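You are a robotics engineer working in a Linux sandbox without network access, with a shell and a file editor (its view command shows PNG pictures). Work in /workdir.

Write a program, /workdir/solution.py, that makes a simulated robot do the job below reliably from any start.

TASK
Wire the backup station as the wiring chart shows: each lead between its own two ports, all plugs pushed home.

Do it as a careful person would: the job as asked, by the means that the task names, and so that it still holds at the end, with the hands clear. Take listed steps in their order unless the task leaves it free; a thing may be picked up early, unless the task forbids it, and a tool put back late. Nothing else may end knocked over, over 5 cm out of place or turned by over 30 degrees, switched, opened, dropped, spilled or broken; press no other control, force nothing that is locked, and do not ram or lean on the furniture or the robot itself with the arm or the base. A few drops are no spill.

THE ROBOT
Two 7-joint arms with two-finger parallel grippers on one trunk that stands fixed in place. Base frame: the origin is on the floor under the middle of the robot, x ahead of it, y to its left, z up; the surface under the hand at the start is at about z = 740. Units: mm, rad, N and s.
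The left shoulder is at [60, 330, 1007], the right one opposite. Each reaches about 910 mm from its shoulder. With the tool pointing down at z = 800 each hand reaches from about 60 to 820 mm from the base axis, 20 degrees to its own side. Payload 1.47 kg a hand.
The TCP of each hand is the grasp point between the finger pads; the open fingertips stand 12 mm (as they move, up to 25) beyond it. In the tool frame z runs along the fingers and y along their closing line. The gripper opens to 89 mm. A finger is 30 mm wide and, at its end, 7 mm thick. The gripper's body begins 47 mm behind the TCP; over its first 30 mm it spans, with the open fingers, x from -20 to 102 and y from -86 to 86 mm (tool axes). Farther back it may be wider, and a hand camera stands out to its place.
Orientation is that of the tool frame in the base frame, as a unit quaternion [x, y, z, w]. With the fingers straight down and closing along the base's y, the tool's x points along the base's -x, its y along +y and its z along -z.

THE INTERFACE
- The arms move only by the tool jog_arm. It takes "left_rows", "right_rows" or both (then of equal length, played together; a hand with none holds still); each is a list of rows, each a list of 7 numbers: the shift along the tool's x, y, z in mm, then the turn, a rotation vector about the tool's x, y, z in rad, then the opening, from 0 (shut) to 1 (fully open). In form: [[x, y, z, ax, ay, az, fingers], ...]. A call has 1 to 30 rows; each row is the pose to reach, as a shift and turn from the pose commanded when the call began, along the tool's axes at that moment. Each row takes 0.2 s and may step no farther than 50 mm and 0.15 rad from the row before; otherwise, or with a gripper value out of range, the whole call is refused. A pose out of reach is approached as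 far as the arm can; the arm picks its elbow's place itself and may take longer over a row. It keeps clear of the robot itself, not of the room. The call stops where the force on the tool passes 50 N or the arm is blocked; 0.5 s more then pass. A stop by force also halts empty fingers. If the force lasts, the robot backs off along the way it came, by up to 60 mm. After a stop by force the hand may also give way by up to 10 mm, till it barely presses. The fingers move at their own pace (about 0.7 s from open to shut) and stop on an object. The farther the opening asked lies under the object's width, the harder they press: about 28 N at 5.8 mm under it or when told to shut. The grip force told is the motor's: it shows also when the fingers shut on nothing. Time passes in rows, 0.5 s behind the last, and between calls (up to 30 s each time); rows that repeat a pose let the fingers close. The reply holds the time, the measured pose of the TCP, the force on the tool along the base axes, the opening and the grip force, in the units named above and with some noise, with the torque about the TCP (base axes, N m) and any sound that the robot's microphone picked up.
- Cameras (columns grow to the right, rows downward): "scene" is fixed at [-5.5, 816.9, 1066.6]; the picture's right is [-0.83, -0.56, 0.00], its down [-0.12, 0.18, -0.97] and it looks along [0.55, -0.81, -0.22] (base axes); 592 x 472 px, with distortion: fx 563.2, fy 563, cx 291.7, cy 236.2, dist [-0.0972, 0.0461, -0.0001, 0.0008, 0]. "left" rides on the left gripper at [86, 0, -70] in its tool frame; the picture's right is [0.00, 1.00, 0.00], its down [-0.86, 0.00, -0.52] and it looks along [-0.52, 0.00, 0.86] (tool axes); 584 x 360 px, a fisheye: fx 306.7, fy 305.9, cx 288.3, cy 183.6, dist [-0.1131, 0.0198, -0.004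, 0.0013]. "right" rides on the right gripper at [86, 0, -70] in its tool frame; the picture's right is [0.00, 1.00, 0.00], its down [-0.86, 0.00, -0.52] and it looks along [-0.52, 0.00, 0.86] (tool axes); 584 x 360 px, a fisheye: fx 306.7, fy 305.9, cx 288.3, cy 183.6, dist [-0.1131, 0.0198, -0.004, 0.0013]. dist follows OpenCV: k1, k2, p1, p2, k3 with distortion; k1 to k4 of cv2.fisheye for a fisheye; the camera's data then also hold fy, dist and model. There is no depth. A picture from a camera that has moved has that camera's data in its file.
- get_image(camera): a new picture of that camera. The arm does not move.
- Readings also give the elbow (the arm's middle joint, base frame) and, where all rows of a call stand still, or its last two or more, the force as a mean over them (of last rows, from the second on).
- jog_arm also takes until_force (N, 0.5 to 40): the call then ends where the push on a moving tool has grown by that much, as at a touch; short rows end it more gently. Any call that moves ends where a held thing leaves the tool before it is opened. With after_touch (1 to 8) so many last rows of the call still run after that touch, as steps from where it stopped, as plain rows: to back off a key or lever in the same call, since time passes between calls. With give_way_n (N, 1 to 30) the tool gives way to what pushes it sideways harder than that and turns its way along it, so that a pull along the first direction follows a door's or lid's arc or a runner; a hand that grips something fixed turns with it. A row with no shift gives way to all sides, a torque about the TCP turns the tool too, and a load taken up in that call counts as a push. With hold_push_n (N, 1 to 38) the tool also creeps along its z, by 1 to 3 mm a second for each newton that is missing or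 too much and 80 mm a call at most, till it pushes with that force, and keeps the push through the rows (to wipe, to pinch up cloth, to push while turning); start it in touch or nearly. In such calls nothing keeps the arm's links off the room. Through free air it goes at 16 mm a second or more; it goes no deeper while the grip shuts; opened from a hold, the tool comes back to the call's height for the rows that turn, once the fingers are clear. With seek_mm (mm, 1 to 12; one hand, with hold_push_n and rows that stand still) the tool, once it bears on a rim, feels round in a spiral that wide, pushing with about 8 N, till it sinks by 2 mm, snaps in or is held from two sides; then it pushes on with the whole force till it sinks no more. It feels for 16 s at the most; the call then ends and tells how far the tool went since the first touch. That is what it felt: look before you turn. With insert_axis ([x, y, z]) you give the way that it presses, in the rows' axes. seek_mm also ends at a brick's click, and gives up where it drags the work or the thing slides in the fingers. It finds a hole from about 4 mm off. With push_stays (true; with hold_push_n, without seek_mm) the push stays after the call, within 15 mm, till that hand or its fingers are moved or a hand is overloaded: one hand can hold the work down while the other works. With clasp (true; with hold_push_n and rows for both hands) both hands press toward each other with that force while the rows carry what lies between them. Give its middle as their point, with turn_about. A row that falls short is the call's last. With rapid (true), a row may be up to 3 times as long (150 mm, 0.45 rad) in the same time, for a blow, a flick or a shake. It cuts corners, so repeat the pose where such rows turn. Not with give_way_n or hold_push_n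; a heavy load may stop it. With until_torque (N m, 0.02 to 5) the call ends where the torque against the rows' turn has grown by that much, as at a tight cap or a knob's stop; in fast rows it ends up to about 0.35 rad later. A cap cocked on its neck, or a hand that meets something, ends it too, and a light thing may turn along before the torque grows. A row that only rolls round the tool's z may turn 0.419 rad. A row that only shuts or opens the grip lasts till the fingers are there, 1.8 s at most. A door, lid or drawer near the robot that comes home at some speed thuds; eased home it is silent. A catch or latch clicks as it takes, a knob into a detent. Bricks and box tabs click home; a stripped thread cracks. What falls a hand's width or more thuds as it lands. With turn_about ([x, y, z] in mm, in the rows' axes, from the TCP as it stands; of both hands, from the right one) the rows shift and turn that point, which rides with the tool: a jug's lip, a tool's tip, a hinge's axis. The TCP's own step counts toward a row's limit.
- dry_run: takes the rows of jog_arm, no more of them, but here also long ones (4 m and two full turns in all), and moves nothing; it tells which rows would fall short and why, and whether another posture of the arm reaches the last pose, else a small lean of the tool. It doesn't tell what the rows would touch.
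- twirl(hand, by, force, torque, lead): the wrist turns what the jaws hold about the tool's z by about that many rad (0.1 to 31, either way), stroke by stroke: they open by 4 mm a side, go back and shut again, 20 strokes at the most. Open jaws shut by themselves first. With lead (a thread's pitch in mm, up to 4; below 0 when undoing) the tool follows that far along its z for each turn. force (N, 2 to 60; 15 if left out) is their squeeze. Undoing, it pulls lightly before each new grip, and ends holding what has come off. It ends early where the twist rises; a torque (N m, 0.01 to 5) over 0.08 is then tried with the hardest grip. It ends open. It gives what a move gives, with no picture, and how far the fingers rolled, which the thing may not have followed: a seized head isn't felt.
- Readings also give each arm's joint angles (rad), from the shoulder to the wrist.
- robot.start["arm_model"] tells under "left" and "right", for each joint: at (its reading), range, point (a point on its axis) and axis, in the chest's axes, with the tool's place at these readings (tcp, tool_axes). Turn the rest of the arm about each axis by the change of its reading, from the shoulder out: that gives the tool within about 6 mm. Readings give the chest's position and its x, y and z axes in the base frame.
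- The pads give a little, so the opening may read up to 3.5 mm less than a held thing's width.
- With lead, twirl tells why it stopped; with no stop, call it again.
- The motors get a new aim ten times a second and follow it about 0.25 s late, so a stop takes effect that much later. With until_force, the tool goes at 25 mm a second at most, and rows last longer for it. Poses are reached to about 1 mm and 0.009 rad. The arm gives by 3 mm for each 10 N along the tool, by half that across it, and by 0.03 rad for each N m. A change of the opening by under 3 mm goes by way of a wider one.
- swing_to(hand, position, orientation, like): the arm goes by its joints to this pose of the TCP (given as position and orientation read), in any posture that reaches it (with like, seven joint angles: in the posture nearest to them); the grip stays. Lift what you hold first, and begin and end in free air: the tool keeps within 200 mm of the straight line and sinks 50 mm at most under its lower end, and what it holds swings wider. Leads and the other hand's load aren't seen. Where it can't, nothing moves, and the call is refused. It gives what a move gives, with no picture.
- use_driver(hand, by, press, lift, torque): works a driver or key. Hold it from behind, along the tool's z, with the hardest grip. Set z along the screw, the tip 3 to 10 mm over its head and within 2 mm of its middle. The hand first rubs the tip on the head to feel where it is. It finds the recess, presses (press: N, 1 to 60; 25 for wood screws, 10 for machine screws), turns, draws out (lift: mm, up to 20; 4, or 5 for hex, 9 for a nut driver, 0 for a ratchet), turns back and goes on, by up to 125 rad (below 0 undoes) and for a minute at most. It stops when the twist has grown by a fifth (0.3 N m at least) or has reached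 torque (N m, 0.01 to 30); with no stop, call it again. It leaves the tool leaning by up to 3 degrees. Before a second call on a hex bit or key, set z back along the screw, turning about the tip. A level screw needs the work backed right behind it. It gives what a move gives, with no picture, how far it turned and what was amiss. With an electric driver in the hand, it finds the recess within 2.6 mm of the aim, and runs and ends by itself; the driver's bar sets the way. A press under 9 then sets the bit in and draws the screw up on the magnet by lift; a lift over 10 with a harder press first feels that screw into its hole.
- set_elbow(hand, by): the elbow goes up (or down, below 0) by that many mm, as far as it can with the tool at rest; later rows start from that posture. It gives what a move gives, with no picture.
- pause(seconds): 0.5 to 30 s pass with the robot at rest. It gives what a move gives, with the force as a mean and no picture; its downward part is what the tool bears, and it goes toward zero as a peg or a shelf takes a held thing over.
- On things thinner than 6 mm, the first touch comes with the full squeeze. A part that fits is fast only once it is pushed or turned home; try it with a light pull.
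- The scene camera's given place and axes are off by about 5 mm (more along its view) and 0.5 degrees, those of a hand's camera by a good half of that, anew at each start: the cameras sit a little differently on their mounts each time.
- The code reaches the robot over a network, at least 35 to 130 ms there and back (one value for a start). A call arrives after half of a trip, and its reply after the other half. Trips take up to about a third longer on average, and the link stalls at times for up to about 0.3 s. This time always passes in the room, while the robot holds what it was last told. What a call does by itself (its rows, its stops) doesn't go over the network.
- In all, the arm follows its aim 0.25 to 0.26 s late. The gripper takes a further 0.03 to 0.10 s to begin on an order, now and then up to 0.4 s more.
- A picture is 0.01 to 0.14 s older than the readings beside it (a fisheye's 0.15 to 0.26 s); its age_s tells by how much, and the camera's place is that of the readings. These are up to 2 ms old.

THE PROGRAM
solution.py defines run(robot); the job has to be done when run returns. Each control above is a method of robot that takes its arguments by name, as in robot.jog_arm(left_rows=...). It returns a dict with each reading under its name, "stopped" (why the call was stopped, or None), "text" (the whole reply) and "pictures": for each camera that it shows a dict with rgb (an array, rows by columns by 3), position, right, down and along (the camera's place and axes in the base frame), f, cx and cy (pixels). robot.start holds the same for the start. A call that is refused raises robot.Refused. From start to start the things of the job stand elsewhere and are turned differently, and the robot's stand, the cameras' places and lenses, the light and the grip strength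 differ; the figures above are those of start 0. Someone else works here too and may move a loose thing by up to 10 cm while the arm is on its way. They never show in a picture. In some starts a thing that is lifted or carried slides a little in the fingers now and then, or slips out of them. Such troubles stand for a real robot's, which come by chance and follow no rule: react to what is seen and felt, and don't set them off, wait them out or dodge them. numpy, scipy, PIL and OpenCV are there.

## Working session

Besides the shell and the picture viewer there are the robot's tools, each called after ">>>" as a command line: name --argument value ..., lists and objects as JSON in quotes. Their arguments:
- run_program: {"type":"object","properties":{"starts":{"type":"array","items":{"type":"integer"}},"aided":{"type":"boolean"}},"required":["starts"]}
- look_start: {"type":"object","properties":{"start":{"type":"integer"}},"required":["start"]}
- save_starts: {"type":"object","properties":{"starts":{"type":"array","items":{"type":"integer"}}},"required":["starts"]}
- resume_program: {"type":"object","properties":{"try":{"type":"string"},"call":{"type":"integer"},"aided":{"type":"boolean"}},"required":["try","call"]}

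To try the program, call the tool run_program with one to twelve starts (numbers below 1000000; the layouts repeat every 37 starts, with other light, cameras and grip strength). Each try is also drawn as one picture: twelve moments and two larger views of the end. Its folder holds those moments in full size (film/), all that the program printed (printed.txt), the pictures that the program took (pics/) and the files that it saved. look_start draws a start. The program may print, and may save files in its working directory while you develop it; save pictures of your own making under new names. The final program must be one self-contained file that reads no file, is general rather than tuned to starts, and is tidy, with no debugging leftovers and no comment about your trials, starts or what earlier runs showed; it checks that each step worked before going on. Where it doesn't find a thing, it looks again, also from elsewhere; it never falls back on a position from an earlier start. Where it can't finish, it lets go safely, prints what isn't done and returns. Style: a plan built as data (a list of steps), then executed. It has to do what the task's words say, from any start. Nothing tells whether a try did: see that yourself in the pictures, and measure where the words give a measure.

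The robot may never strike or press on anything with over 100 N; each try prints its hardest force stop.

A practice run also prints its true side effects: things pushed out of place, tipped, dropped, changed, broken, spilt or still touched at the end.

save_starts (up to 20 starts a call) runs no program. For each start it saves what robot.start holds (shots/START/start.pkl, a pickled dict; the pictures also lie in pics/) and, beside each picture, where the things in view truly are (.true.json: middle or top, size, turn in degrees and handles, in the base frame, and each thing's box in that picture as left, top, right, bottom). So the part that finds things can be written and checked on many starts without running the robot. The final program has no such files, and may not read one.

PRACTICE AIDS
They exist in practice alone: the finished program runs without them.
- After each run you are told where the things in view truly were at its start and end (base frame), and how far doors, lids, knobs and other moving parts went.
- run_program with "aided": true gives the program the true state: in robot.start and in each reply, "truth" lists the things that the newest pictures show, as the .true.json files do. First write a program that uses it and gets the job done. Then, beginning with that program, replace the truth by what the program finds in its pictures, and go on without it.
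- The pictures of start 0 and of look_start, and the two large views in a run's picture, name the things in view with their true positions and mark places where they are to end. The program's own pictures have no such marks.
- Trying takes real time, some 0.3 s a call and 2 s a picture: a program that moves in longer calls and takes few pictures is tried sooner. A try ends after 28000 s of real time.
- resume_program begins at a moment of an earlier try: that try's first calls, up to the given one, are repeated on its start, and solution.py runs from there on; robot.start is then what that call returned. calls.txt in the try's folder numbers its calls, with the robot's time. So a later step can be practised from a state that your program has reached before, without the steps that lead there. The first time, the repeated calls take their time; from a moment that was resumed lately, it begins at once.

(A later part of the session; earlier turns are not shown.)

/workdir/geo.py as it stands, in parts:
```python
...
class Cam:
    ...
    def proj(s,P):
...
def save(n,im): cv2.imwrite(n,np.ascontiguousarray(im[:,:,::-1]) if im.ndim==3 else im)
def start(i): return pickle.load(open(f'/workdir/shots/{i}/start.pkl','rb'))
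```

View /workdir/v/a.png

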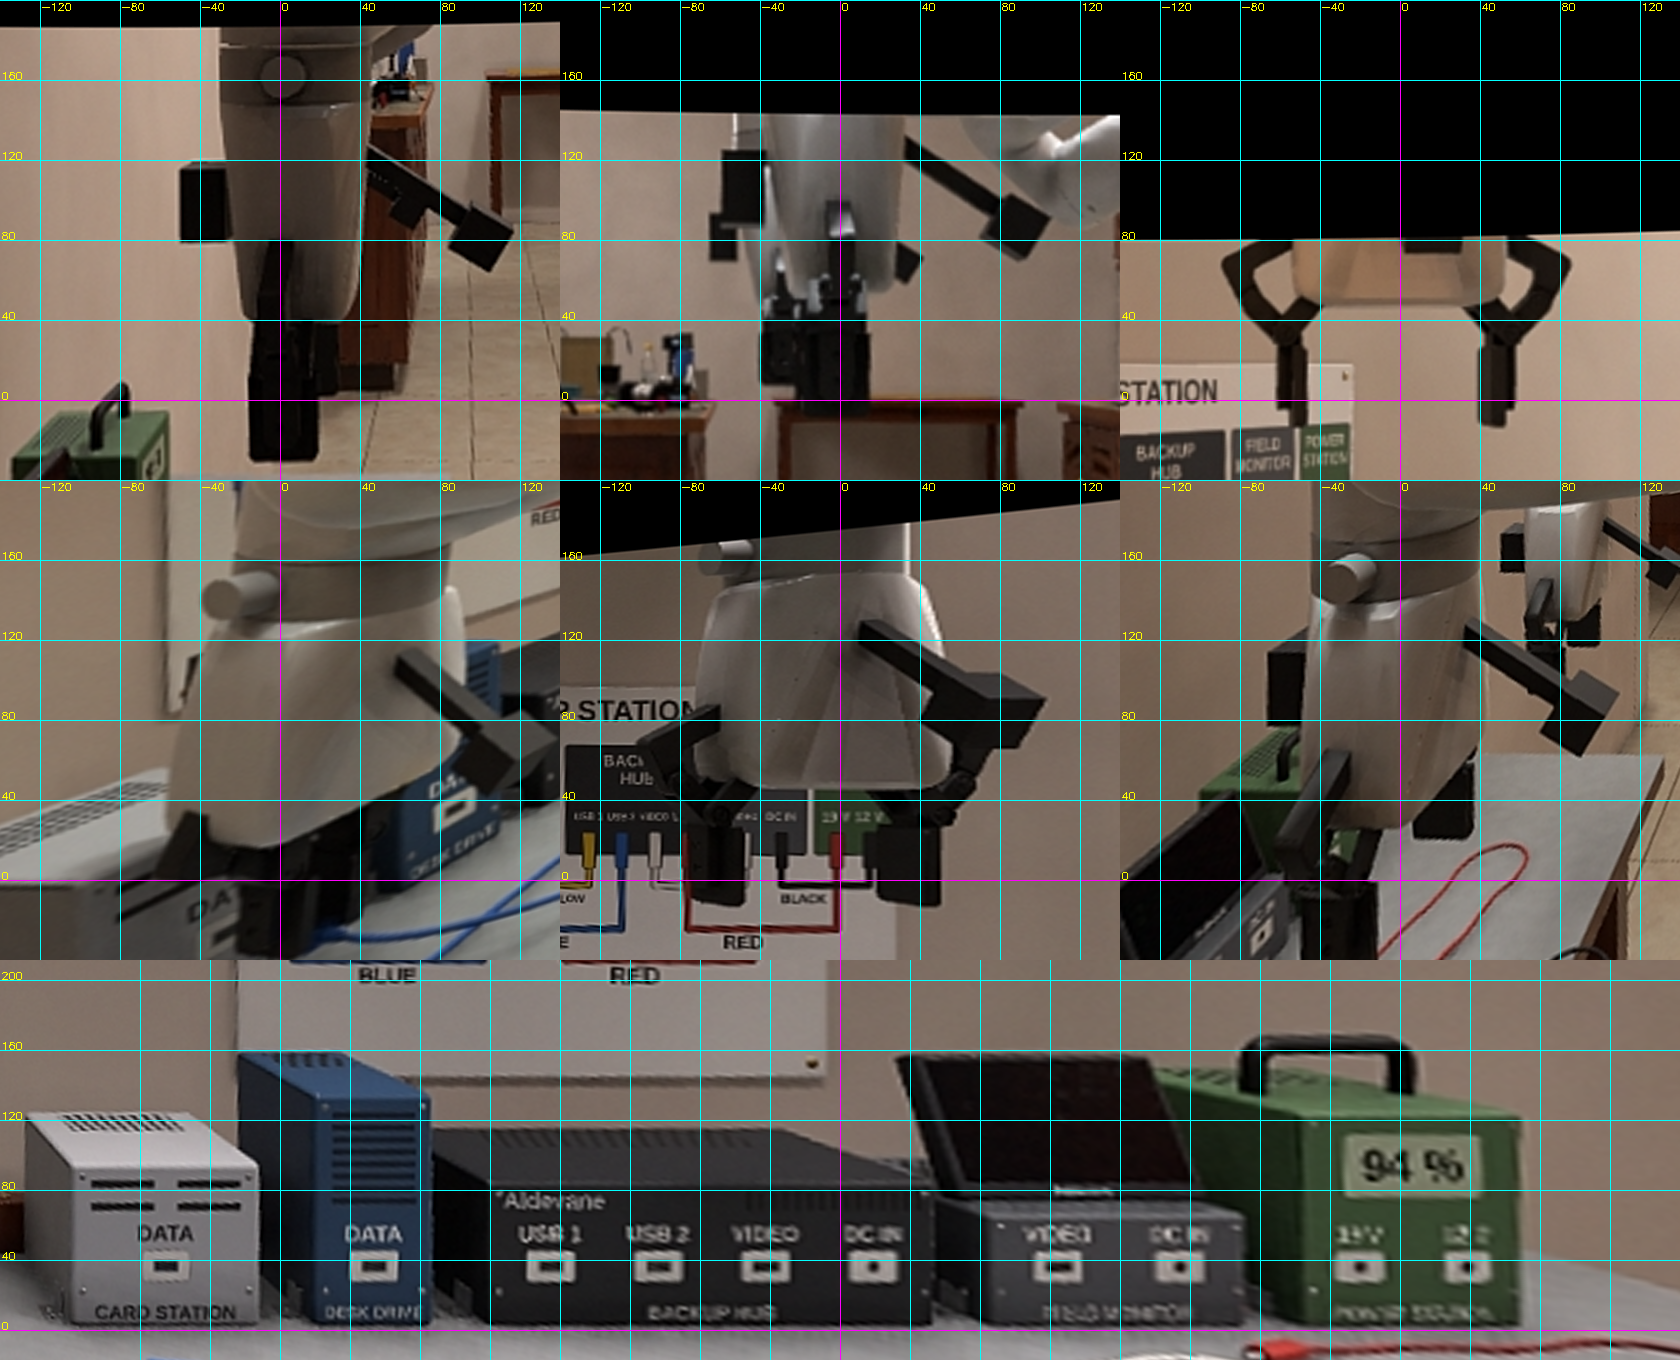

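```bash
cd /workdir; cat > mot.py <<'E'
import numpy as np, cv2
from scipy.spatial.transform import Rotation as Rot
DOWN=np.array([[-1.,0,0],[0,1,0],[0,0,-1]])
def ori(yaw,pitch=0.,roll=0.):
    return Rot.from_euler('ZXY',[yaw,roll,-pitch],degrees=True).as_matrix()@DOWN
def uvec(y): return np.array([np.cos(np.radians(y)),np.sin(np.radians(y)),0])
class Arm:
    def __init__(s,robot,h):
        s.r=robot;s.h=h;s.last=robot.start;s.open=float(np.clip(robot.start[h+'_grip_width']/89,0,1));s.ang=np.zeros(3)
    def pose(s):
        return np.array(s.last[s.h+'_position'],float),Rot.from_quat(s.last[s.h+'_orientation']).as_matrix()
    def jog(s,rows,**k):
        s.last=s.r.jog_arm(**{s.h+'_rows':[list(map(float,r)) for r in rows]},**k); return s.last
    def go(s,p,ang=None,op=None,step=40,turn=8,**k):
        if op is not None: s.open=op
        p=np.array(p,float);ang=s.ang if ang is None else np.array(ang,float)
        pa=s.pose()[0];aa=s.ang
        n=int(max(1,np.ceil(np.linalg.norm(p-pa)/step),np.ceil(np.linalg.norm(ang-aa)/turn)))
        for i0 in range(0,n,20):
            p0,R0=s.pose()
            s.jog([[*(R0.T@(pa+(p-pa)*i/n-p0)),*Rot.from_matrix(R0.T@ori(*(aa+(ang-aa)*i/n))).as_rotvec(),s.open] for i in range(i0+1,min(n,i0+20)+1)],**k)
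        s.ang=ang
        return s.last
def show(tag,A):
    r=A.last;h=A.h
    print(tag,'t',r['clock'],'p',r[h+'_position'],'F',r[h+'_contact_force'],'w',r[h+'_grip_width'],'q',r[h+'_joint angles'],'el',r[h+'_elbow'])
    for l in r['text'].split('\n'):
        if not l.startswith(('left_','right_','chest','clock')) and 'joints allow' not in l: print('    >',l[:200])
def truth(r,name):
    T=r.get('truth')
    for t in (T['things'] if isinstance(T,dict) else T):
        if name in t['name']: print('   truth',{k:v for k,v in t.items() if k in('centre','yaw','tilt','foot_top_z','size')})
E
cat mot.py > solution.py; cat >> solution.py <<'E'
def insert(robot,A,c,yaw,port,pyaw,name,pitch=8):
    u=uvec(yaw);R=ori(yaw,pitch)
    g=np.array([c[0],c[1],767.5])-u*7
    A.go(g+[0,0,190],[yaw,pitch,0],0.35);show('high',A)
    A.go(g+[0,0,70]);show('above',A)
    robot.get_image(camera=A.h)
    A.go(g+[0,0,8]);show('near',A)
    A.go(g+[0,0,1]);show('down',A)
    A.open=0
    A.jog([[0,0,0,0,0,0,0]]*2);show('shut',A)
    p,_=A.pose()
    A.go(p+[0,0,45]);show('lift',A)
    dz=p[2]-c[2]
    A.go(np.array(port)+[-70,0,dz],[pyaw,pitch,0],step=20,turn=6);show('pre',A)
    A.go(np.array(port)+[-70,0,dz]);show('pre',A)
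    r=robot.get_image(camera=A.h);truth(r,name)
    A.go(np.array(port)+[-36,0,dz]);show('pre',A)
    A.go(np.array(port)+[-36,0,dz]);show('pre',A)
    ax=A.pose()[1].T@np.array([1.,0,0])
    A.jog([[0,0,0,0,0,0,0]]*5,hold_push_n=20,seek_mm=4,insert_axis=list(map(float,ax)));show('seek',A)
    r=robot.get_image(camera=A.h);truth(r,name)
    return ax
def run(robot):
    L=Arm(robot,'left');R=Arm(robot,'right')
    x=robot.start['left_position'][0]
    if abs(x-426)<1.5:
        L.go([380,450,1000],[40,0,0]);R.last=L.last
        R.go([400,-200,980],[-279,0,0]);show('rolled',R)
        ax=insert(robot,R,(473,-155,746),-279,(549,-31,776),-360,'red plug')
        for i in range(8):
            R.jog([[*(-ax*0.8),0,0,0,0]]*3);show('pull',R)
        r=robot.get_image(camera='right');truth(r,'red plug')
    elif abs(x-387)<1.5:
        R.go([380,-400,1000]);L.last=R.last
        L.go([526,84,850],[0,0,0],0);show('over',L)
        robot.get_image(camera='left')
        L.go([524,84,785]);show('over',L)
        L.go([524,84,765],step=2,until_force=4);show('touch',L)
        p=L.pose()[0]
        L.jog([[0,0,0,0,0,0,0]]*2+[[i*5,0,0,0,0,0,0] for i in range(1,13)],hold_push_n=4);show('drag',L)
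        L.go(L.pose()[0]+[0,0,70]);show('up',L)
        r=robot.get_image(camera='left');truth(r,'white plug')
    else:
        R.go([380,-400,1000]);L.last=R.last
        L.go([450,300,850],[90,8,0]);show('a',L)
        for d in [0]*2+[0.4]*6+[-0.4]*6+[5,-5,5,-5]:
            L.jog([[0,0,d,0,0,0,1]]);print(d,L.last['left_position'],L.last['left_orientation'])
        for d in [0.4]*5+[-0.4]*5:
            L.jog([[0,d,0,0,0,0,1]]);print(d,L.last['left_position'],L.last['left_orientation'])
        ax=insert(robot,L,(508,78,745.5),87,(599,28,776),0,'white plug')
        for i in range(8):
            L.jog([[*(-ax*0.8),0,0,0,0]]*3);show('pull',L)
        r=robot.get_image(camera='left');truth(r,'white plug')
E
```

```text
(no output)
```

>>> run_program --starts '[0,15,1]' --aided true

```text
start 0: the program ran to its end; ended at 41 s after 26 calls; force stops 0; side effects: red lead b is still touched; picture: runs/005_start0/film.png
truly, at the start (base frame, mm): blue lead middle [454.0, 259.0, 742.0]; blue plug middle [409.0, 393.0, 745.0], turned 8.0 degrees; blue plug middle [462.0, 400.0, 745.0], turned 8.0 degrees; yellow lead middle [383.0, 116.0, 743.0]; yellow plug middle [393.0, 239.0, 745.0], turned 8.0 degrees; yellow plug middle [446.0, 247.0, 745.0], turned 8.0 degrees; white lead middle [473.0, -30.0, 742.0]; white plug middle [412.0, 98.0, 745.0], turned 15.0 degrees; white plug middle [465.0, 112.0, 745.0], turned 15.0 degrees; red lead middle [425.0, -289.0, 742.0]; red plug middle [419.0, -147.0, 746.0], turned -9.0 degrees; red plug middle [473.0, -155.0, 746.0], turned -9.0 degrees; black lead middle [312.0, -223.0, 742.0]; black plug middle [324.0, -81.0, 746.0], turned -16.0 degrees; black plug middle [376.0, -96.0, 746.0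], turned -16.0 degrees
truly, at the end (base frame, mm): blue lead middle [454.0, 259.0, 742.0]; blue plug middle [409.0, 393.0, 745.0], turned 8.0 degrees; blue plug middle [462.0, 400.0, 745.0], turned 8.0 degrees; yellow lead middle [383.0, 116.0, 743.0]; yellow plug middle [393.0, 239.0, 745.0], turned 8.0 degrees; yellow plug middle [446.0, 247.0, 745.0], turned 8.0 degrees; white lead middle [473.0, -30.0, 742.0]; white plug middle [412.0, 98.0, 745.0], turned 15.0 degrees; white plug middle [465.0, 112.0, 745.0], turned 15.0 degrees; red lead middle [435.0, -161.0, 750.0]; red plug middle [393.0, -92.0, 746.0], turned -29.0 degrees; red plug middle [530.0, -33.0, 777.0], turned -90.0 degrees; black lead middle [312.0, -222.0, 742.0]; black plug middle [324.0, -81.0, 746.0], turned -16.0 degrees; black plug middle [376.0, -96.0, 746.0], turned -16.0 degrees
e': [401.0, -106.0, 746.0], 'size': [12.0, 12.0, 50.0], 'yaw': -38.0, 'tilt': 90, 'foot_top_z': [740.0, 752.0]}
   truth {'centre': [485.0, -30.0, 777.0], 'size': [12.0, 12.0, 50.0], 'yaw': -90.0, 'tilt': 90, 'foot_top_z': [771.0, 783.0]}
pre t 23.6 p [512.9, -32.3, 799.4] F [0.1, -0.3, 0.3] w 11.9 q [1.712, 1.045, -1.307, 1.965, 1.162, 1.026, 3.049] el [77.6, -68.0, 1145.4]
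pre t 24.6 p [511.7, -30.0, 797.5] F [-0.6, 0.3, 0.3] w 11.9 q [1.721, 1.051, -1.304, 1.97, 1.168, 1.012, 3.047] el [69.7, -62.8, 1139.7]
seek t 30.8 p [526.9, -33.0, 799.6] F [-1.2, 1.3, -0.6] w 11.9 q [1.621, 1.04, -1.276, 1.883, 1.124, 1.079, 3.049] el [97.4, -68.7, 1142.6]
    > the right tool went since the first touch: [10.0, -4.0, 2.7]
    > heard: snap
    > stopped in row 5 (right hand): it sank and bears again, or is held from two sides; the commanded pose is now the measured one
   truth {'centre': [393.0, -92.0, 746.0], 'size': [12.0, 12.0, 50.0], 'yaw': -29.0, 'tilt': 90, 'foot_top_z': [740.0, 752.0]}
   truth {'centre': [533.0, -33.0, 777.0], 'size': [12.0, 12.0, 50.0], 'yaw': -90.0, 'tilt': 87, 'foot_top_z': [770.0, 784.0]}
pull t 32.0 p [526.9, -33.0, 799.6] F [-1.1, -0.7, -0.9] w 11.9 q [1.621, 1.04, -1.276, 1.883, 1.124, 1.079, 3.049] el [97.4, -68.7, 1142.6]
pull t 33.2 p [526.8, -33.0, 799.6] F [3.3, -0.2, -0.9] w 11.9 q [1.625, 1.038, -1.278, 1.887, 1.126, 1.073, 3.049] el [96.8, -68.6, 1142.8]
pull t 34.4 p [526.8, -33.0, 799.6] F [3.9, -0.3, -1.4] w 11.9 q [1.625, 1.038, -1.278, 1.887, 1.126, 1.073, 3.049] el [96.8, -68.6, 1142.8]
pull t 35.6 p [526.7, -33.0, 799.5] F [5.0, 0.6, -1.4] w 11.9 q [1.627, 1.038, -1.278, 1.89, 1.127, 1.07, 3.047] el [92.3, -69.1, 1144.4]
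pull t 36.8 p [526.5, -33.0, 799.5] F [9.2, 2.7, -5.1] w 11.9 q [1.63, 1.038, -1.278, 1.892, 1.127, 1.068, 3.047] el [94.0, -68.9, 1143.4]
pull t 38.0 p [526.5, -33.0, 799.5] F [9.5, 2.3, -5.9] w 11.9 q [1.63, 1.037, -1.278, 1.892, 1.127, 1.068, 3.047] el [94.0, -68.9, 1143.4]
pull t 39.2 p [525.4, -33.0, 799.6] F [8.1, 2.0, -5.8] w 11.9 q [1.634, 1.037, -1.278, 1.897, 1.127, 1.066, 3.046] el [95.4, -69.0, 1141.1]
pull t 40.4 p [524.0, -32.8, 799.5] F [9.9, 1.7, -4.6] w 11.9 q [1.639, 1.035, -1.279, 1.902, 1.127, 1.065, 3.047] el [94.7, -68.1, 1146.4]
   truth {'centre': [393.0, -92.0, 746.0], 'size': [12.0, 12.0, 50.0], 'yaw': -29.0, 'tilt': 90, 'foot_top_z': [740.0, 752.0]}
   truth {'centre': [530.0, -33.0, 777.0], 'size': [12.0, 12.0, 50.0], 'yaw': -90.0, 'tilt': 87, 'foot_top_z': [770.0, 784.0]}

start 15: the program ran to its end; ended at 12 s after 8 calls; force stops 0; side effects: none; picture: runs/005_start15/film.png
truly, at the start (base frame, mm): blue lead middle [336.0, 305.0, 742.0]; blue plug middle [328.0, 449.0, 745.0], turned -8.0 degrees; blue plug middle [381.0, 437.0, 745.0], turned -6.0 degrees; yellow lead middle [380.0, 181.0, 743.0]; yellow plug middle [340.0, 317.0, 746.0], turned 2.0 degrees; yellow plug middle [398.0, 322.0, 745.0], turned 4.0 degrees; white lead middle [499.0, -54.0, 742.0]; white plug middle [479.0, 86.0, 745.0], turned -3.0 degrees; white plug middle [533.0, 84.0, 745.0], turned -3.0 degrees; red lead middle [490.0, -146.0, 743.0]; red plug middle [451.0, -19.0, 746.0], turned 21.0 degrees; red plug middle [501.0, 0.0, 746.0], turned 21.0 degrees; black lead middle [391.0, -118.0, 742.0]; black plug middle [318.0, 4.0, 746.0], turned 20.0 degrees; black plug middle [369.0, 22.0, 746.0], turned 20.0 degrees
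truly, at the end (base frame, mm): blue lead middle [336.0, 305.0, 742.0]; blue plug middle [328.0, 449.0, 745.0], turned -8.0 degrees; blue plug middle [381.0, 437.0, 745.0], turned -6.0 degrees; yellow lead middle [380.0, 181.0, 743.0]; yellow plug middle [340.0, 317.0, 746.0], turned 2.0 degrees; yellow plug middle [398.0, 322.0, 745.0], turned 4.0 degrees; white lead middle [496.0, -54.0, 742.0]; white plug middle [467.0, 86.0, 745.0], turned 2.0 degrees; white plug middle [522.0, 84.0, 745.0], turned 0.0 degrees; red lead middle [490.0, -146.0, 743.0]; red plug middle [451.0, -19.0, 746.0], turned 21.0 degrees; red plug middle [501.0, 0.0, 746.0], turned 21.0 degrees; black lead middle [391.0, -118.0, 742.0]; black plug middle [318.0, 4.0, 746.0], turned 20.0 degrees; black plug middle [369.0, 22.0, 746.0], turned 20.0 degrees
over t 4.4 p [528.2, 85.8, 850.5] F [0.3, 0.8, 1.1] w 0.0 q [1.087, 0.41, -0.661, 1.958, 0.325, 0.88, -2.887] el [161.1, 204.8, 1255.1]
over t 5.5 p [523.6, 83.9, 783.4] F [-0.3, 0.0, 0.4] w 0.0 q [1.021, 0.524, -0.562, 2.0, 0.412, 0.731, -2.937] el [179.8, 185.3, 1238.0]
touch t 7.7 p [522.1, 82.3, 775.4] F [0.3, 0.3, 0.8] w 0.0 q [1.012, 0.538, -0.546, 2.004, 0.422, 0.712, -2.939] el [182.4, 187.1, 1237.6]
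    > stopped in row 8 (left hand): the force on the tool changed by as much as was asked; the commanded pose now lies on the row's line, as far along as the tool got
drag t 11.1 p [462.5, 82.0, 775.4] F [1.6, 1.7, 2.8] w 0.0 q [1.115, 0.391, -0.557, 2.225, 0.361, 0.607, -2.85] el [151.7, 206.2, 1261.8]
up t 12.2 p [461.7, 81.2, 842.7] F [0.0, 0.0, -0.2] w 0.0 q [1.164, 0.223, -0.623, 2.203, 0.188, 0.763, -2.726] el [129.6, 242.8, 1281.6]
   truth {'centre': [467.0, 86.0, 745.0], 'size': [21.0, 11.0, 49.0], 'yaw': 2.0, 'tilt': 90, 'foot_top_z': [740.0, 751.0]}
   truth {'centre': [522.0, 84.0, 745.0], 'size': [21.0, 11.0, 49.0], 'yaw': 0.0, 'tilt': 90, 'foot_top_z': [740.0, 751.0]}

start 1: the program ran to its end; ended at 54 s after 53 calls; force stops 0; side effects: white lead a is still touched; picture: runs/005_start1/film.png
truly, at the start (base frame, mm): blue lead middle [514.0, 258.0, 742.0]; blue plug middle [496.0, 399.0, 745.0], turned -4.0 degrees; blue plug middle [550.0, 395.0, 745.0], turned -4.0 degrees; yellow lead middle [435.0, 138.0, 742.0]; yellow plug middle [371.0, 258.0, 745.0], turned 26.0 degrees; yellow plug middle [419.0, 282.0, 745.0], turned 26.0 degrees; white lead middle [498.0, -48.0, 742.0]; white plug middle [508.0, 78.0, 745.0], turned -3.0 degrees; white plug middle [562.0, 75.0, 745.0], turned -3.0 degrees; red lead middle [535.0, -293.0, 742.0]; red plug middle [465.0, -169.0, 746.0], turned 18.0 degrees; red plug middle [517.0, -152.0, 746.0], turned 18.0 degrees; black lead middle [410.0, -158.0, 742.0]; black plug middle [371.0, -21.0, 746.0], turned 5.0 degrees; black plug middle [425.0, -16.0, 746.0], turned 5.0 degrees
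truly, at the end (base frame, mm): blue lead middle [514.0, 258.0, 742.0]; blue plug middle [496.0, 399.0, 745.0], turned -4.0 degrees; blue plug middle [550.0, 395.0, 745.0], turned -4.0 degrees; yellow lead middle [435.0, 138.0, 742.0]; yellow plug middle [371.0, 258.0, 745.0], turned 26.0 degrees; yellow plug middle [419.0, 282.0, 745.0], turned 26.0 degrees; white lead middle [505.0, -45.0, 749.0]; white plug middle [581.0, 29.0, 777.0], turned -90.0 degrees; white plug middle [562.0, 76.0, 745.0], turned -3.0 degrees; red lead middle [535.0, -293.0, 742.0]; red plug middle [465.0, -169.0, 746.0], turned 18.0 degrees; red plug middle [517.0, -152.0, 746.0], turned 18.0 degrees; black lead middle [410.0, -158.0, 742.0]; black plug middle [371.0, -21.0, 746.0], turned 5.0 degrees; black plug middle [425.0, -16.0, 746.0], turned 5.0 degrees
   truth {'centre': [535.0, 28.0, 776.0], 'size': [21.0, 11.0, 49.0], 'yaw': -89.0, 'tilt': 90, 'foot_top_z': [770.0, 782.0]}
   truth {'centre': [562.0, 76.0, 745.0], 'size': [21.0, 11.0, 49.0], 'yaw': -3.0, 'tilt': 90, 'foot_top_z': [740.0, 751.0]}
pre t 40.2 p [563.7, 28.0, 798.9] F [0.0, -0.2, -1.5] w 21.3 q [0.353, 0.543, 0.227, 1.859, -0.323, 0.654, -2.351] el [237.8, 251.7, 1233.3]
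pre t 41.0 p [562.9, 27.9, 798.9] F [0.2, -0.1, -0.8] w 21.3 q [0.339, 0.539, 0.237, 1.866, -0.312, 0.646, -2.37] el [236.5, 254.2, 1231.7]
seek t 44.7 p [576.0, 28.6, 800.4] F [-0.1, 0.5, -0.2] w 20.8 q [0.33, 0.604, 0.25, 1.737, -0.288, 0.777, -2.41] el [253.0, 253.7, 1219.0]
    > the left tool went since the first touch: [7.7, -0.1, 1.4]
    > heard: snap
    > stopped in row 5 (left hand): it sank and bears again, or is held from two sides; the commanded pose is now the measured one
   truth {'centre': [582.0, 29.0, 777.0], 'size': [21.0, 11.0, 49.0], 'yaw': -90.0, 'tilt': 87, 'foot_top_z': [770.0, 784.0]}
   truth {'centre': [562.0, 76.0, 745.0], 'size': [21.0, 11.0, 49.0], 'yaw': -3.0, 'tilt': 90, 'foot_top_z': [740.0, 751.0]}
pull t 46.0 p [576.0, 28.6, 800.4] F [-0.7, -0.1, 0.0] w 20.8 q [0.33, 0.604, 0.25, 1.737, -0.288, 0.778, -2.41] el [253.0, 253.7, 1219.0]
pull t 47.1 p [575.9, 28.6, 800.3] F [2.9, 0.2, -0.3] w 20.8 q [0.33, 0.602, 0.25, 1.738, -0.288, 0.775, -2.407] el [253.5, 249.8, 1218.1]
pull t 48.3 p [575.9, 28.6, 800.3] F [5.5, -1.6, -1.2] w 20.8 q [0.33, 0.6, 0.25, 1.744, -0.29, 0.77, -2.407] el [253.4, 248.0, 1222.3]
pull t 49.5 p [575.9, 28.6, 800.3] F [5.7, -0.5, -2.1] w 20.8 q [0.33, 0.6, 0.25, 1.744, -0.29, 0.77, -2.407] el [253.4, 248.0, 1222.3]
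pull t 50.6 p [575.8, 28.6, 800.2] F [7.4, -0.5, -3.1] w 20.8 q [0.33, 0.599, 0.25, 1.745, -0.291, 0.766, -2.405] el [253.4, 248.0, 1222.3]
pull t 51.8 p [575.7, 28.6, 800.2] F [9.1, -1.3, -1.5] w 20.8 q [0.332, 0.599, 0.248, 1.749, -0.291, 0.764, -2.403] el [253.4, 248.0, 1222.3]
pull t 53.0 p [575.0, 28.7, 800.1] F [9.4, -0.7, -3.5] w 20.8 q [0.33, 0.595, 0.248, 1.752, -0.291, 0.763, -2.402] el [250.8, 251.3, 1221.5]
pull t 54.2 p [574.5, 28.7, 800.2] F [9.4, -0.7, -3.0] w 20.8 q [0.332, 0.593, 0.248, 1.756, -0.293, 0.761, -2.4] el [250.8, 251.3, 1221.5]
   truth {'centre': [581.0, 29.0, 777.0], 'size': [21.0, 11.0, 49.0], 'yaw': -90.0, 'tilt': 87, 'foot_top_z': [770.0, 784.0]}
   truth {'centre': [562.0, 76.0, 745.0], 'size': [21.0, 11.0, 49.0], 'yaw': -3.0, 'tilt': 90, 'foot_top_z': [740.0, 751.0]}
```

```bash
cd /workdir; for D in $(ls -d runs/* | tail -3); do echo $D; stat -c %y $D/printed.txt; cat $D/printed.txt | cut -c1-210; done
```

```text
runs/005_start0
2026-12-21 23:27:57.543848657 +0000
rolled t 10.2 p [400.0, -199.7, 980.5] F [1.0, 0.2, 0.1] w 88.8 q [0.604, -0.374, -0.215, 2.363, -0.082, 1.145, 2.168] el [19.9, -370.9, 1296.9]
high t 11.5 p [470.6, -162.8, 954.6] F [-0.4, 0.0, 0.0] w 30.2 q [0.621, -0.122, -0.279, 2.227, 0.103, 0.97, 2.014] el [79.6, -331.9, 1301.7]
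above t 12.7 p [472.4, -162.4, 842.2] F [0.1, 0.1, 0.1] w 30.2 q [0.611, 0.077, -0.264, 2.367, 0.232, 0.648, 1.894] el [130.4, -297.8, 1296.3]
near t 13.7 p [473.9, -162.3, 772.2] F [0.2, 0.3, 0.8] w 30.2 q [0.578, 0.26, -0.208, 2.384, 0.408, 0.463, 1.747] el [170.3, -270.0, 1278.4]
down t 14.5 p [471.1, -162.2, 768.1] F [0.2, -0.1, 1.0] w 30.2 q [0.581, 0.265, -0.206, 2.395, 0.407, 0.445, 1.745] el [172.8, -269.2, 1280.3]
shut t 15.9 p [471.6, -161.5, 768.2] F [-0.9, 0.8, -0.2] w 11.9 q [0.581, 0.265, -0.204, 2.393, 0.408, 0.447, 1.745] el [172.8, -269.2, 1280.3]
lift t 16.9 p [471.3, -160.5, 815.4] F [0.4, -0.6, -0.2] w 11.9 q [0.611, 0.143, -0.253, 2.379, 0.283, 0.581, 1.855] el [147.6, -287.4, 1288.8]
pre t 21.1 p [481.3, -31.4, 798.1] F [0.1, 0.1, 0.8] w 11.9 q [1.829, 1.012, -1.328, 2.073, 1.166, 0.979, 3.056] el [42.5, -72.3, 1152.4]
pre t 22.6 p [477.9, -30.0, 798.9] F [-0.9, 0.2, 0.4] w 11.9 q [1.841, 1.009, -1.332, 2.08, 1.162, 0.979, 3.061] el [40.2, -69.4, 1154.1]
   truth {'centre': [401.0, -106.0, 746.0], 'size': [12.0, 12.0, 50.0], 'yaw': -38.0, 'tilt': 90, 'foot_top_z': [740.0, 752.0]}
   truth {'centre': [485.0, -30.0, 777.0], 'size': [12.0, 12.0, 50.0], 'yaw': -90.0, 'tilt': 90, 'foot_top_z': [771.0, 783.0]}
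pre t 23.6 p [512.9, -32.3, 799.4] F [0.1, -0.3, 0.3] w 11.9 q [1.712, 1.045, -1.307, 1.965, 1.162, 1.026, 3.049] el [77.6, -68.0, 1145.4]
pre t 24.6 p [511.7, -30.0, 797.5] F [-0.6, 0.3, 0.3] w 11.9 q [1.721, 1.051, -1.304, 1.97, 1.168, 1.012, 3.047] el [69.7, -62.8, 1139.7]
seek t 30.8 p [526.9, -33.0, 799.6] F [-1.2, 1.3, -0.6] w 11.9 q [1.621, 1.04, -1.276, 1.883, 1.124, 1.079, 3.049] el [97.4, -68.7, 1142.6]
    > the right tool went since the first touch: [10.0, -4.0, 2.7]
    > heard: snap
    > stopped in row 5 (right hand): it sank and bears again, or is held from two sides; the commanded pose is now the measured one
   truth {'centre': [393.0, -92.0, 746.0], 'size': [12.0, 12.0, 50.0], 'yaw': -29.0, 'tilt': 90, 'foot_top_z': [740.0, 752.0]}
   truth {'centre': [533.0, -33.0, 777.0], 'size': [12.0, 12.0, 50.0], 'yaw': -90.0, 'tilt': 87, 'foot_top_z': [770.0, 784.0]}
pull t 32.0 p [526.9, -33.0, 799.6] F [-1.1, -0.7, -0.9] w 11.9 q [1.621, 1.04, -1.276, 1.883, 1.124, 1.079, 3.049] el [97.4, -68.7, 1142.6]
pull t 33.2 p [526.8, -33.0, 799.6] F [3.3, -0.2, -0.9] w 11.9 q [1.625, 1.038, -1.278, 1.887, 1.126, 1.073, 3.049] el [96.8, -68.6, 1142.8]
pull t 34.4 p [526.8, -33.0, 799.6] F [3.9, -0.3, -1.4] w 11.9 q [1.625, 1.038, -1.278, 1.887, 1.126, 1.073, 3.049] el [96.8, -68.6, 1142.8]
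pull t 35.6 p [526.7, -33.0, 799.5] F [5.0, 0.6, -1.4] w 11.9 q [1.627, 1.038, -1.278, 1.89, 1.127, 1.07, 3.047] el [92.3, -69.1, 1144.4]
pull t 36.8 p [526.5, -33.0, 799.5] F [9.2, 2.7, -5.1] w 11.9 q [1.63, 1.038, -1.278, 1.892, 1.127, 1.068, 3.047] el [94.0, -68.9, 1143.4]
pull t 38.0 p [526.5, -33.0, 799.5] F [9.5, 2.3, -5.9] w 11.9 q [1.63, 1.037, -1.278, 1.892, 1.127, 1.068, 3.047] el [94.0, -68.9, 1143.4]
pull t 39.2 p [525.4, -33.0, 799.6] F [8.1, 2.0, -5.8] w 11.9 q [1.634, 1.037, -1.278, 1.897, 1.127, 1.066, 3.046] el [95.4, -69.0, 1141.1]
pull t 40.4 p [524.0, -32.8, 799.5] F [9.9, 1.7, -4.6] w 11.9 q [1.639, 1.035, -1.279, 1.902, 1.127, 1.065, 3.047] el [94.7, -68.1, 1146.4]
   truth {'centre': [393.0, -92.0, 746.0], 'size': [12.0, 12.0, 50.0], 'yaw': -29.0, 'tilt': 90, 'foot_top_z': [740.0, 752.0]}
   truth {'centre': [530.0, -33.0, 777.0], 'size': [12.0, 12.0, 50.0], 'yaw': -90.0, 'tilt': 87, 'foot_top_z': [770.0, 784.0]}
runs/005_start1
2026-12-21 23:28:11.303849233 +0000
a t 5.5 p [450.5, 300.4, 850.3] F [-0.6, 1.2, 0.0] w 88.9 q [0.363, -0.059, -0.23, 2.473, -0.216, 0.757, -1.271] el [94.8, 328.4, 1302.0]
0 [450.1, 300.0, 850.3] [0.707, -0.704, -0.048, -0.048]
0 [450.1, 300.0, 850.3] [0.707, -0.704, -0.048, -0.048]
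0.4 [450.1, 300.0, 850.3] [0.707, -0.704, -0.048, -0.048]
0.4 [450.1, 300.0, 850.3] [0.707, -0.704, -0.048, -0.048]
0.4 [450.0, 300.0, 848.8] [0.707, -0.704, -0.048, -0.048]
0.4 [449.6, 300.8, 848.1] [0.707, -0.704, -0.048, -0.048]
0.4 [449.5, 300.8, 848.1] [0.707, -0.704, -0.048, -0.048]
0.4 [449.7, 300.8, 847.2] [0.707, -0.704, -0.048, -0.048]
-0.4 [449.7, 300.7, 848.1] [0.707, -0.704, -0.048, -0.048]
-0.4 [449.7, 300.1, 848.2] [0.707, -0.704, -0.048, -0.048]
-0.4 [450.0, 299.8, 849.1] [0.707, -0.704, -0.048, -0.048]
-0.4 [450.0, 299.8, 849.1] [0.707, -0.704, -0.048, -0.048]
-0.4 [450.0, 299.9, 849.1] [0.707, -0.704, -0.048, -0.048]
-0.4 [450.1, 299.7, 850.3] [0.707, -0.704, -0.048, -0.048]
5 [449.9, 300.7, 845.3] [0.707, -0.704, -0.049, -0.047]
-5 [449.7, 299.6, 850.0] [0.707, -0.704, -0.048, -0.048]
5 [449.9, 300.9, 844.9] [0.707, -0.704, -0.049, -0.047]
-5 [450.4, 299.7, 850.1] [0.707, -0.704, -0.048, -0.048]
0.4 [450.5, 299.9, 850.2] [0.707, -0.704, -0.048, -0.048]
0.4 [449.5, 299.4, 850.4] [0.707, -0.704, -0.048, -0.048]
0.4 [449.6, 299.5, 850.4] [0.707, -0.704, -0.048, -0.048]
0.4 [448.1, 299.9, 850.4] [0.707, -0.704, -0.048, -0.048]
0.4 [448.1, 299.9, 850.3] [0.707, -0.704, -0.048, -0.048]
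-0.4 [448.1, 299.9, 850.3] [0.707, -0.704, -0.048, -0.048]
-0.4 [449.1, 300.5, 850.2] [0.707, -0.704, -0.048, -0.048]
-0.4 [449.2, 300.4, 850.2] [0.707, -0.704, -0.048, -0.048]
-0.4 [449.2, 300.4, 850.3] [0.707, -0.704, -0.048, -0.048]
-0.4 [450.3, 300.0, 850.3] [0.707, -0.704, -0.049, -0.047]
high t 29.4 p [505.3, 70.2, 957.2] F [0.4, -0.2, -0.5] w 30.8 q [0.571, 0.216, 0.012, 1.791, -0.138, 1.211, -0.988] el [156.3, 267.6, 1281.4]
above t 30.9 p [508.7, 71.1, 837.3] F [-0.1, -0.4, -0.7] w 30.8 q [0.599, 0.367, -0.035, 1.946, -0.14, 0.902, -0.976] el [190.5, 247.7, 1263.5]
near t 31.9 p [508.7, 70.9, 776.6] F [0.3, -0.7, 0.8] w 30.8 q [0.593, 0.48, -0.033, 1.972, -0.154, 0.763, -0.944] el [209.7, 226.6, 1244.9]
down t 32.7 p [507.1, 70.8, 768.1] F [-0.8, -0.8, 0.0] w 30.8 q [0.595, 0.494, -0.033, 1.981, -0.157, 0.742, -0.937] el [214.5, 229.2, 1238.3]
shut t 33.9 p [507.2, 70.9, 768.3] F [0.4, -0.7, 1.9] w 20.8 q [0.595, 0.494, -0.033, 1.979, -0.155, 0.744, -0.93] el [214.5, 229.2, 1238.3]
lift t 34.8 p [506.3, 72.0, 812.8] F [-0.7, -0.2, -0.1] w 20.8 q [0.588, 0.403, -0.023, 1.972, -0.15, 0.841, -0.953] el [194.5, 241.1, 1256.8]
pre t 38.4 p [529.4, 26.6, 798.5] F [-0.4, -0.2, 0.7] w 21.3 q [0.335, 0.468, 0.271, 1.988, -0.351, 0.602, -2.299] el [223.6, 260.1, 1244.0]
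pre t 39.2 p [527.9, 28.4, 798.5] F [0.2, 0.3, -0.2] w 21.3 q [0.332, 0.468, 0.272, 1.984, -0.344, 0.618, -2.299] el [223.6, 260.1, 1244.0]
   truth {'centre': [535.0, 28.0, 776.0], 'size': [21.0, 11.0, 49.0], 'yaw': -89.0, 'tilt': 90, 'foot_top_z': [770.0, 782.0]}
   truth {'centre': [562.0, 76.0, 745.0], 'size': [21.0, 11.0, 49.0], 'yaw': -3.0, 'tilt': 90, 'foot_top_z': [740.0, 751.0]}
pre t 40.2 p [563.7, 28.0, 798.9] F [0.0, -0.2, -1.5] w 21.3 q [0.353, 0.543, 0.227, 1.859, -0.323, 0.654, -2.351] el [237.8, 251.7, 1233.3]
pre t 41.0 p [562.9, 27.9, 798.9] F [0.2, -0.1, -0.8] w 21.3 q [0.339, 0.539, 0.237, 1.866, -0.312, 0.646, -2.37] el [236.5, 254.2, 1231.7]
seek t 44.7 p [576.0, 28.6, 800.4] F [-0.1, 0.5, -0.2] w 20.8 q [0.33, 0.604, 0.25, 1.737, -0.288, 0.777, -2.41] el [253.0, 253.7, 1219.0]
    > the left tool went since the first touch: [7.7, -0.1, 1.4]
    > heard: snap
    > stopped in row 5 (left hand): it sank and bears again, or is held from two sides; the commanded pose is now the measured one
   truth {'centre': [582.0, 29.0, 777.0], 'size': [21.0, 11.0, 49.0], 'yaw': -90.0, 'tilt': 87, 'foot_top_z': [770.0, 784.0]}
   truth {'centre': [562.0, 76.0, 745.0], 'size': [21.0, 11.0, 49.0], 'yaw': -3.0, 'tilt': 90, 'foot_top_z': [740.0, 751.0]}
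pull t 46.0 p [576.0, 28.6, 800.4] F [-0.7, -0.1, 0.0] w 20.8 q [0.33, 0.604, 0.25, 1.737, -0.288, 0.778, -2.41] el [253.0, 253.7, 1219.0]
pull t 47.1 p [575.9, 28.6, 800.3] F [2.9, 0.2, -0.3] w 20.8 q [0.33, 0.602, 0.25, 1.738, -0.288, 0.775, -2.407] el [253.5, 249.8, 1218.1]
pull t 48.3 p [575.9, 28.6, 800.3] F [5.5, -1.6, -1.2] w 20.8 q [0.33, 0.6, 0.25, 1.744, -0.29, 0.77, -2.407] el [253.4, 248.0, 1222.3]
pull t 49.5 p [575.9, 28.6, 800.3] F [5.7, -0.5, -2.1] w 20.8 q [0.33, 0.6, 0.25, 1.744, -0.29, 0.77, -2.407] el [253.4, 248.0, 1222.3]
pull t 50.6 p [575.8, 28.6, 800.2] F [7.4, -0.5, -3.1] w 20.8 q [0.33, 0.599, 0.25, 1.745, -0.291, 0.766, -2.405] el [253.4, 248.0, 1222.3]
pull t 51.8 p [575.7, 28.6, 800.2] F [9.1, -1.3, -1.5] w 20.8 q [0.332, 0.599, 0.248, 1.749, -0.291, 0.764, -2.403] el [253.4, 248.0, 1222.3]
pull t 53.0 p [575.0, 28.7, 800.1] F [9.4, -0.7, -3.5] w 20.8 q [0.33, 0.595, 0.248, 1.752, -0.291, 0.763, -2.402] el [250.8, 251.3, 1221.5]
pull t 54.2 p [574.5, 28.7, 800.2] F [9.4, -0.7, -3.0] w 20.8 q [0.332, 0.593, 0.248, 1.756, -0.293, 0.761, -2.4] el [250.8, 251.3, 1221.5]
   truth {'centre': [581.0, 29.0, 777.0], 'size': [21.0, 11.0, 49.0], 'yaw': -90.0, 'tilt': 87, 'foot_top_z': [770.0, 784.0]}
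   truth {'centre': [562.0, 76.0, 745.0], 'size': [21.0, 11.0, 49.0], 'yaw': -3.0, 'tilt': 90, 'foot_top_z': [740.0, 751.0]}
runs/005_start15
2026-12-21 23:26:27.235844872 +0000
over t 4.4 p [528.2, 85.8, 850.5] F [0.3, 0.8, 1.1] w 0.0 q [1.087, 0.41, -0.661, 1.958, 0.325, 0.88, -2.887] el [161.1, 204.8, 1255.1]
over t 5.5 p [523.6, 83.9, 783.4] F [-0.3, 0.0, 0.4] w 0.0 q [1.021, 0.524, -0.562, 2.0, 0.412, 0.731, -2.937] el [179.8, 185.3, 1238.0]
touch t 7.7 p [522.1, 82.3, 775.4] F [0.3, 0.3, 0.8] w 0.0 q [1.012, 0.538, -0.546, 2.004, 0.422, 0.712, -2.939] el [182.4, 187.1, 1237.6]
    > stopped in row 8 (left hand): the force on the tool changed by as much as was asked; the commanded pose now lies on the row's line, as far along as the tool got
drag t 11.1 p [462.5, 82.0, 775.4] F [1.6, 1.7, 2.8] w 0.0 q [1.115, 0.391, -0.557, 2.225, 0.361, 0.607, -2.85] el [151.7, 206.2, 1261.8]
up t 12.2 p [461.7, 81.2, 842.7] F [0.0, 0.0, -0.2] w 0.0 q [1.164, 0.223, -0.623, 2.203, 0.188, 0.763, -2.726] el [129.6, 242.8, 1281.6]
   truth {'centre': [467.0, 86.0, 745.0], 'size': [21.0, 11.0, 49.0], 'yaw': 2.0, 'tilt': 90, 'foot_top_z': [740.0, 751.0]}
   truth {'centre': [522.0, 84.0, 745.0], 'size': [21.0, 11.0, 49.0], 'yaw': 0.0, 'tilt': 90, 'foot_top_z': [740.0, 751.0]}
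```

```bash
cd /workdir; cat > fing.py <<'E'
from geo import *
def toolpose(s,h): return np.array(s[h+'_position']),Rot.from_quat(s[h+'_orientation']).as_matrix()
if __name__=='__main__':
    ims=[]
    for i,h in [(0,'left'),(0,'right'),(3,'left'),(7,'right')]:
        s=start(i);c=Cam(s['pictures'][h]);p,R=toolpose(s,h)
        print(R.T@(c.o-p),(c.R@R).round(4).tolist(),s[h+'_grip_width'])
        im=cv2.resize(np.clip(c.rgb*1.6,0,255).astype(np.uint8),None,fx=4,fy=4,interpolation=cv2.INTER_CUBIC)
        for sg in(-1,1):
            for e in [[(15,44.4,12),(15,51.4,12)],[(15,44.4,12),(-15,44.4,12)],[(-15,44.4,12),(-15,44.4,-20)],[(15,51.4,12),(15,51.4,4)]]:
                P=np.linspace(e[0],e[1],8)*[1,sg,1]
                for uv in c.proj(p+P@R.T): cv2.circle(im,tuple(int(x) for x in (uv+0.5)*4),1,(255,0,255),-1)
        ims.append(np.hstack([im[880:1400,440:860],im[880:1400,1480:1900]]))
    save('v/a.png',np.vstack([np.hstack(ims[:2]),np.hstack(ims[2:])]))
E
python3 fing.py
```

```text
[ 86.1  -0.1 -70. ] [[0.0022, 1.0, -0.0], [-0.855, 0.0018, -0.5186], [-0.5186, 0.0011, 0.855]] 88.6
[ 86.36002714   0.         -70.07286003] [[0.001, 1.0, -0.0002], [-0.855, 0.0007, -0.5187], [-0.5187, 0.0007, 0.855]] 88.8
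[ 86.3   0.  -70. ] [[0.0008, 1.0, -0.0015], [-0.8553, -0.0001, -0.5182], [-0.5182, 0.0017, 0.8553]] 89.0
[ 85.86042814   0.         -69.87186043] [[-0.0001, 1.0, -0.0013], [-0.8568, -0.0008, -0.5156], [-0.5156, 0.0011, 0.8568]] 88.6
```

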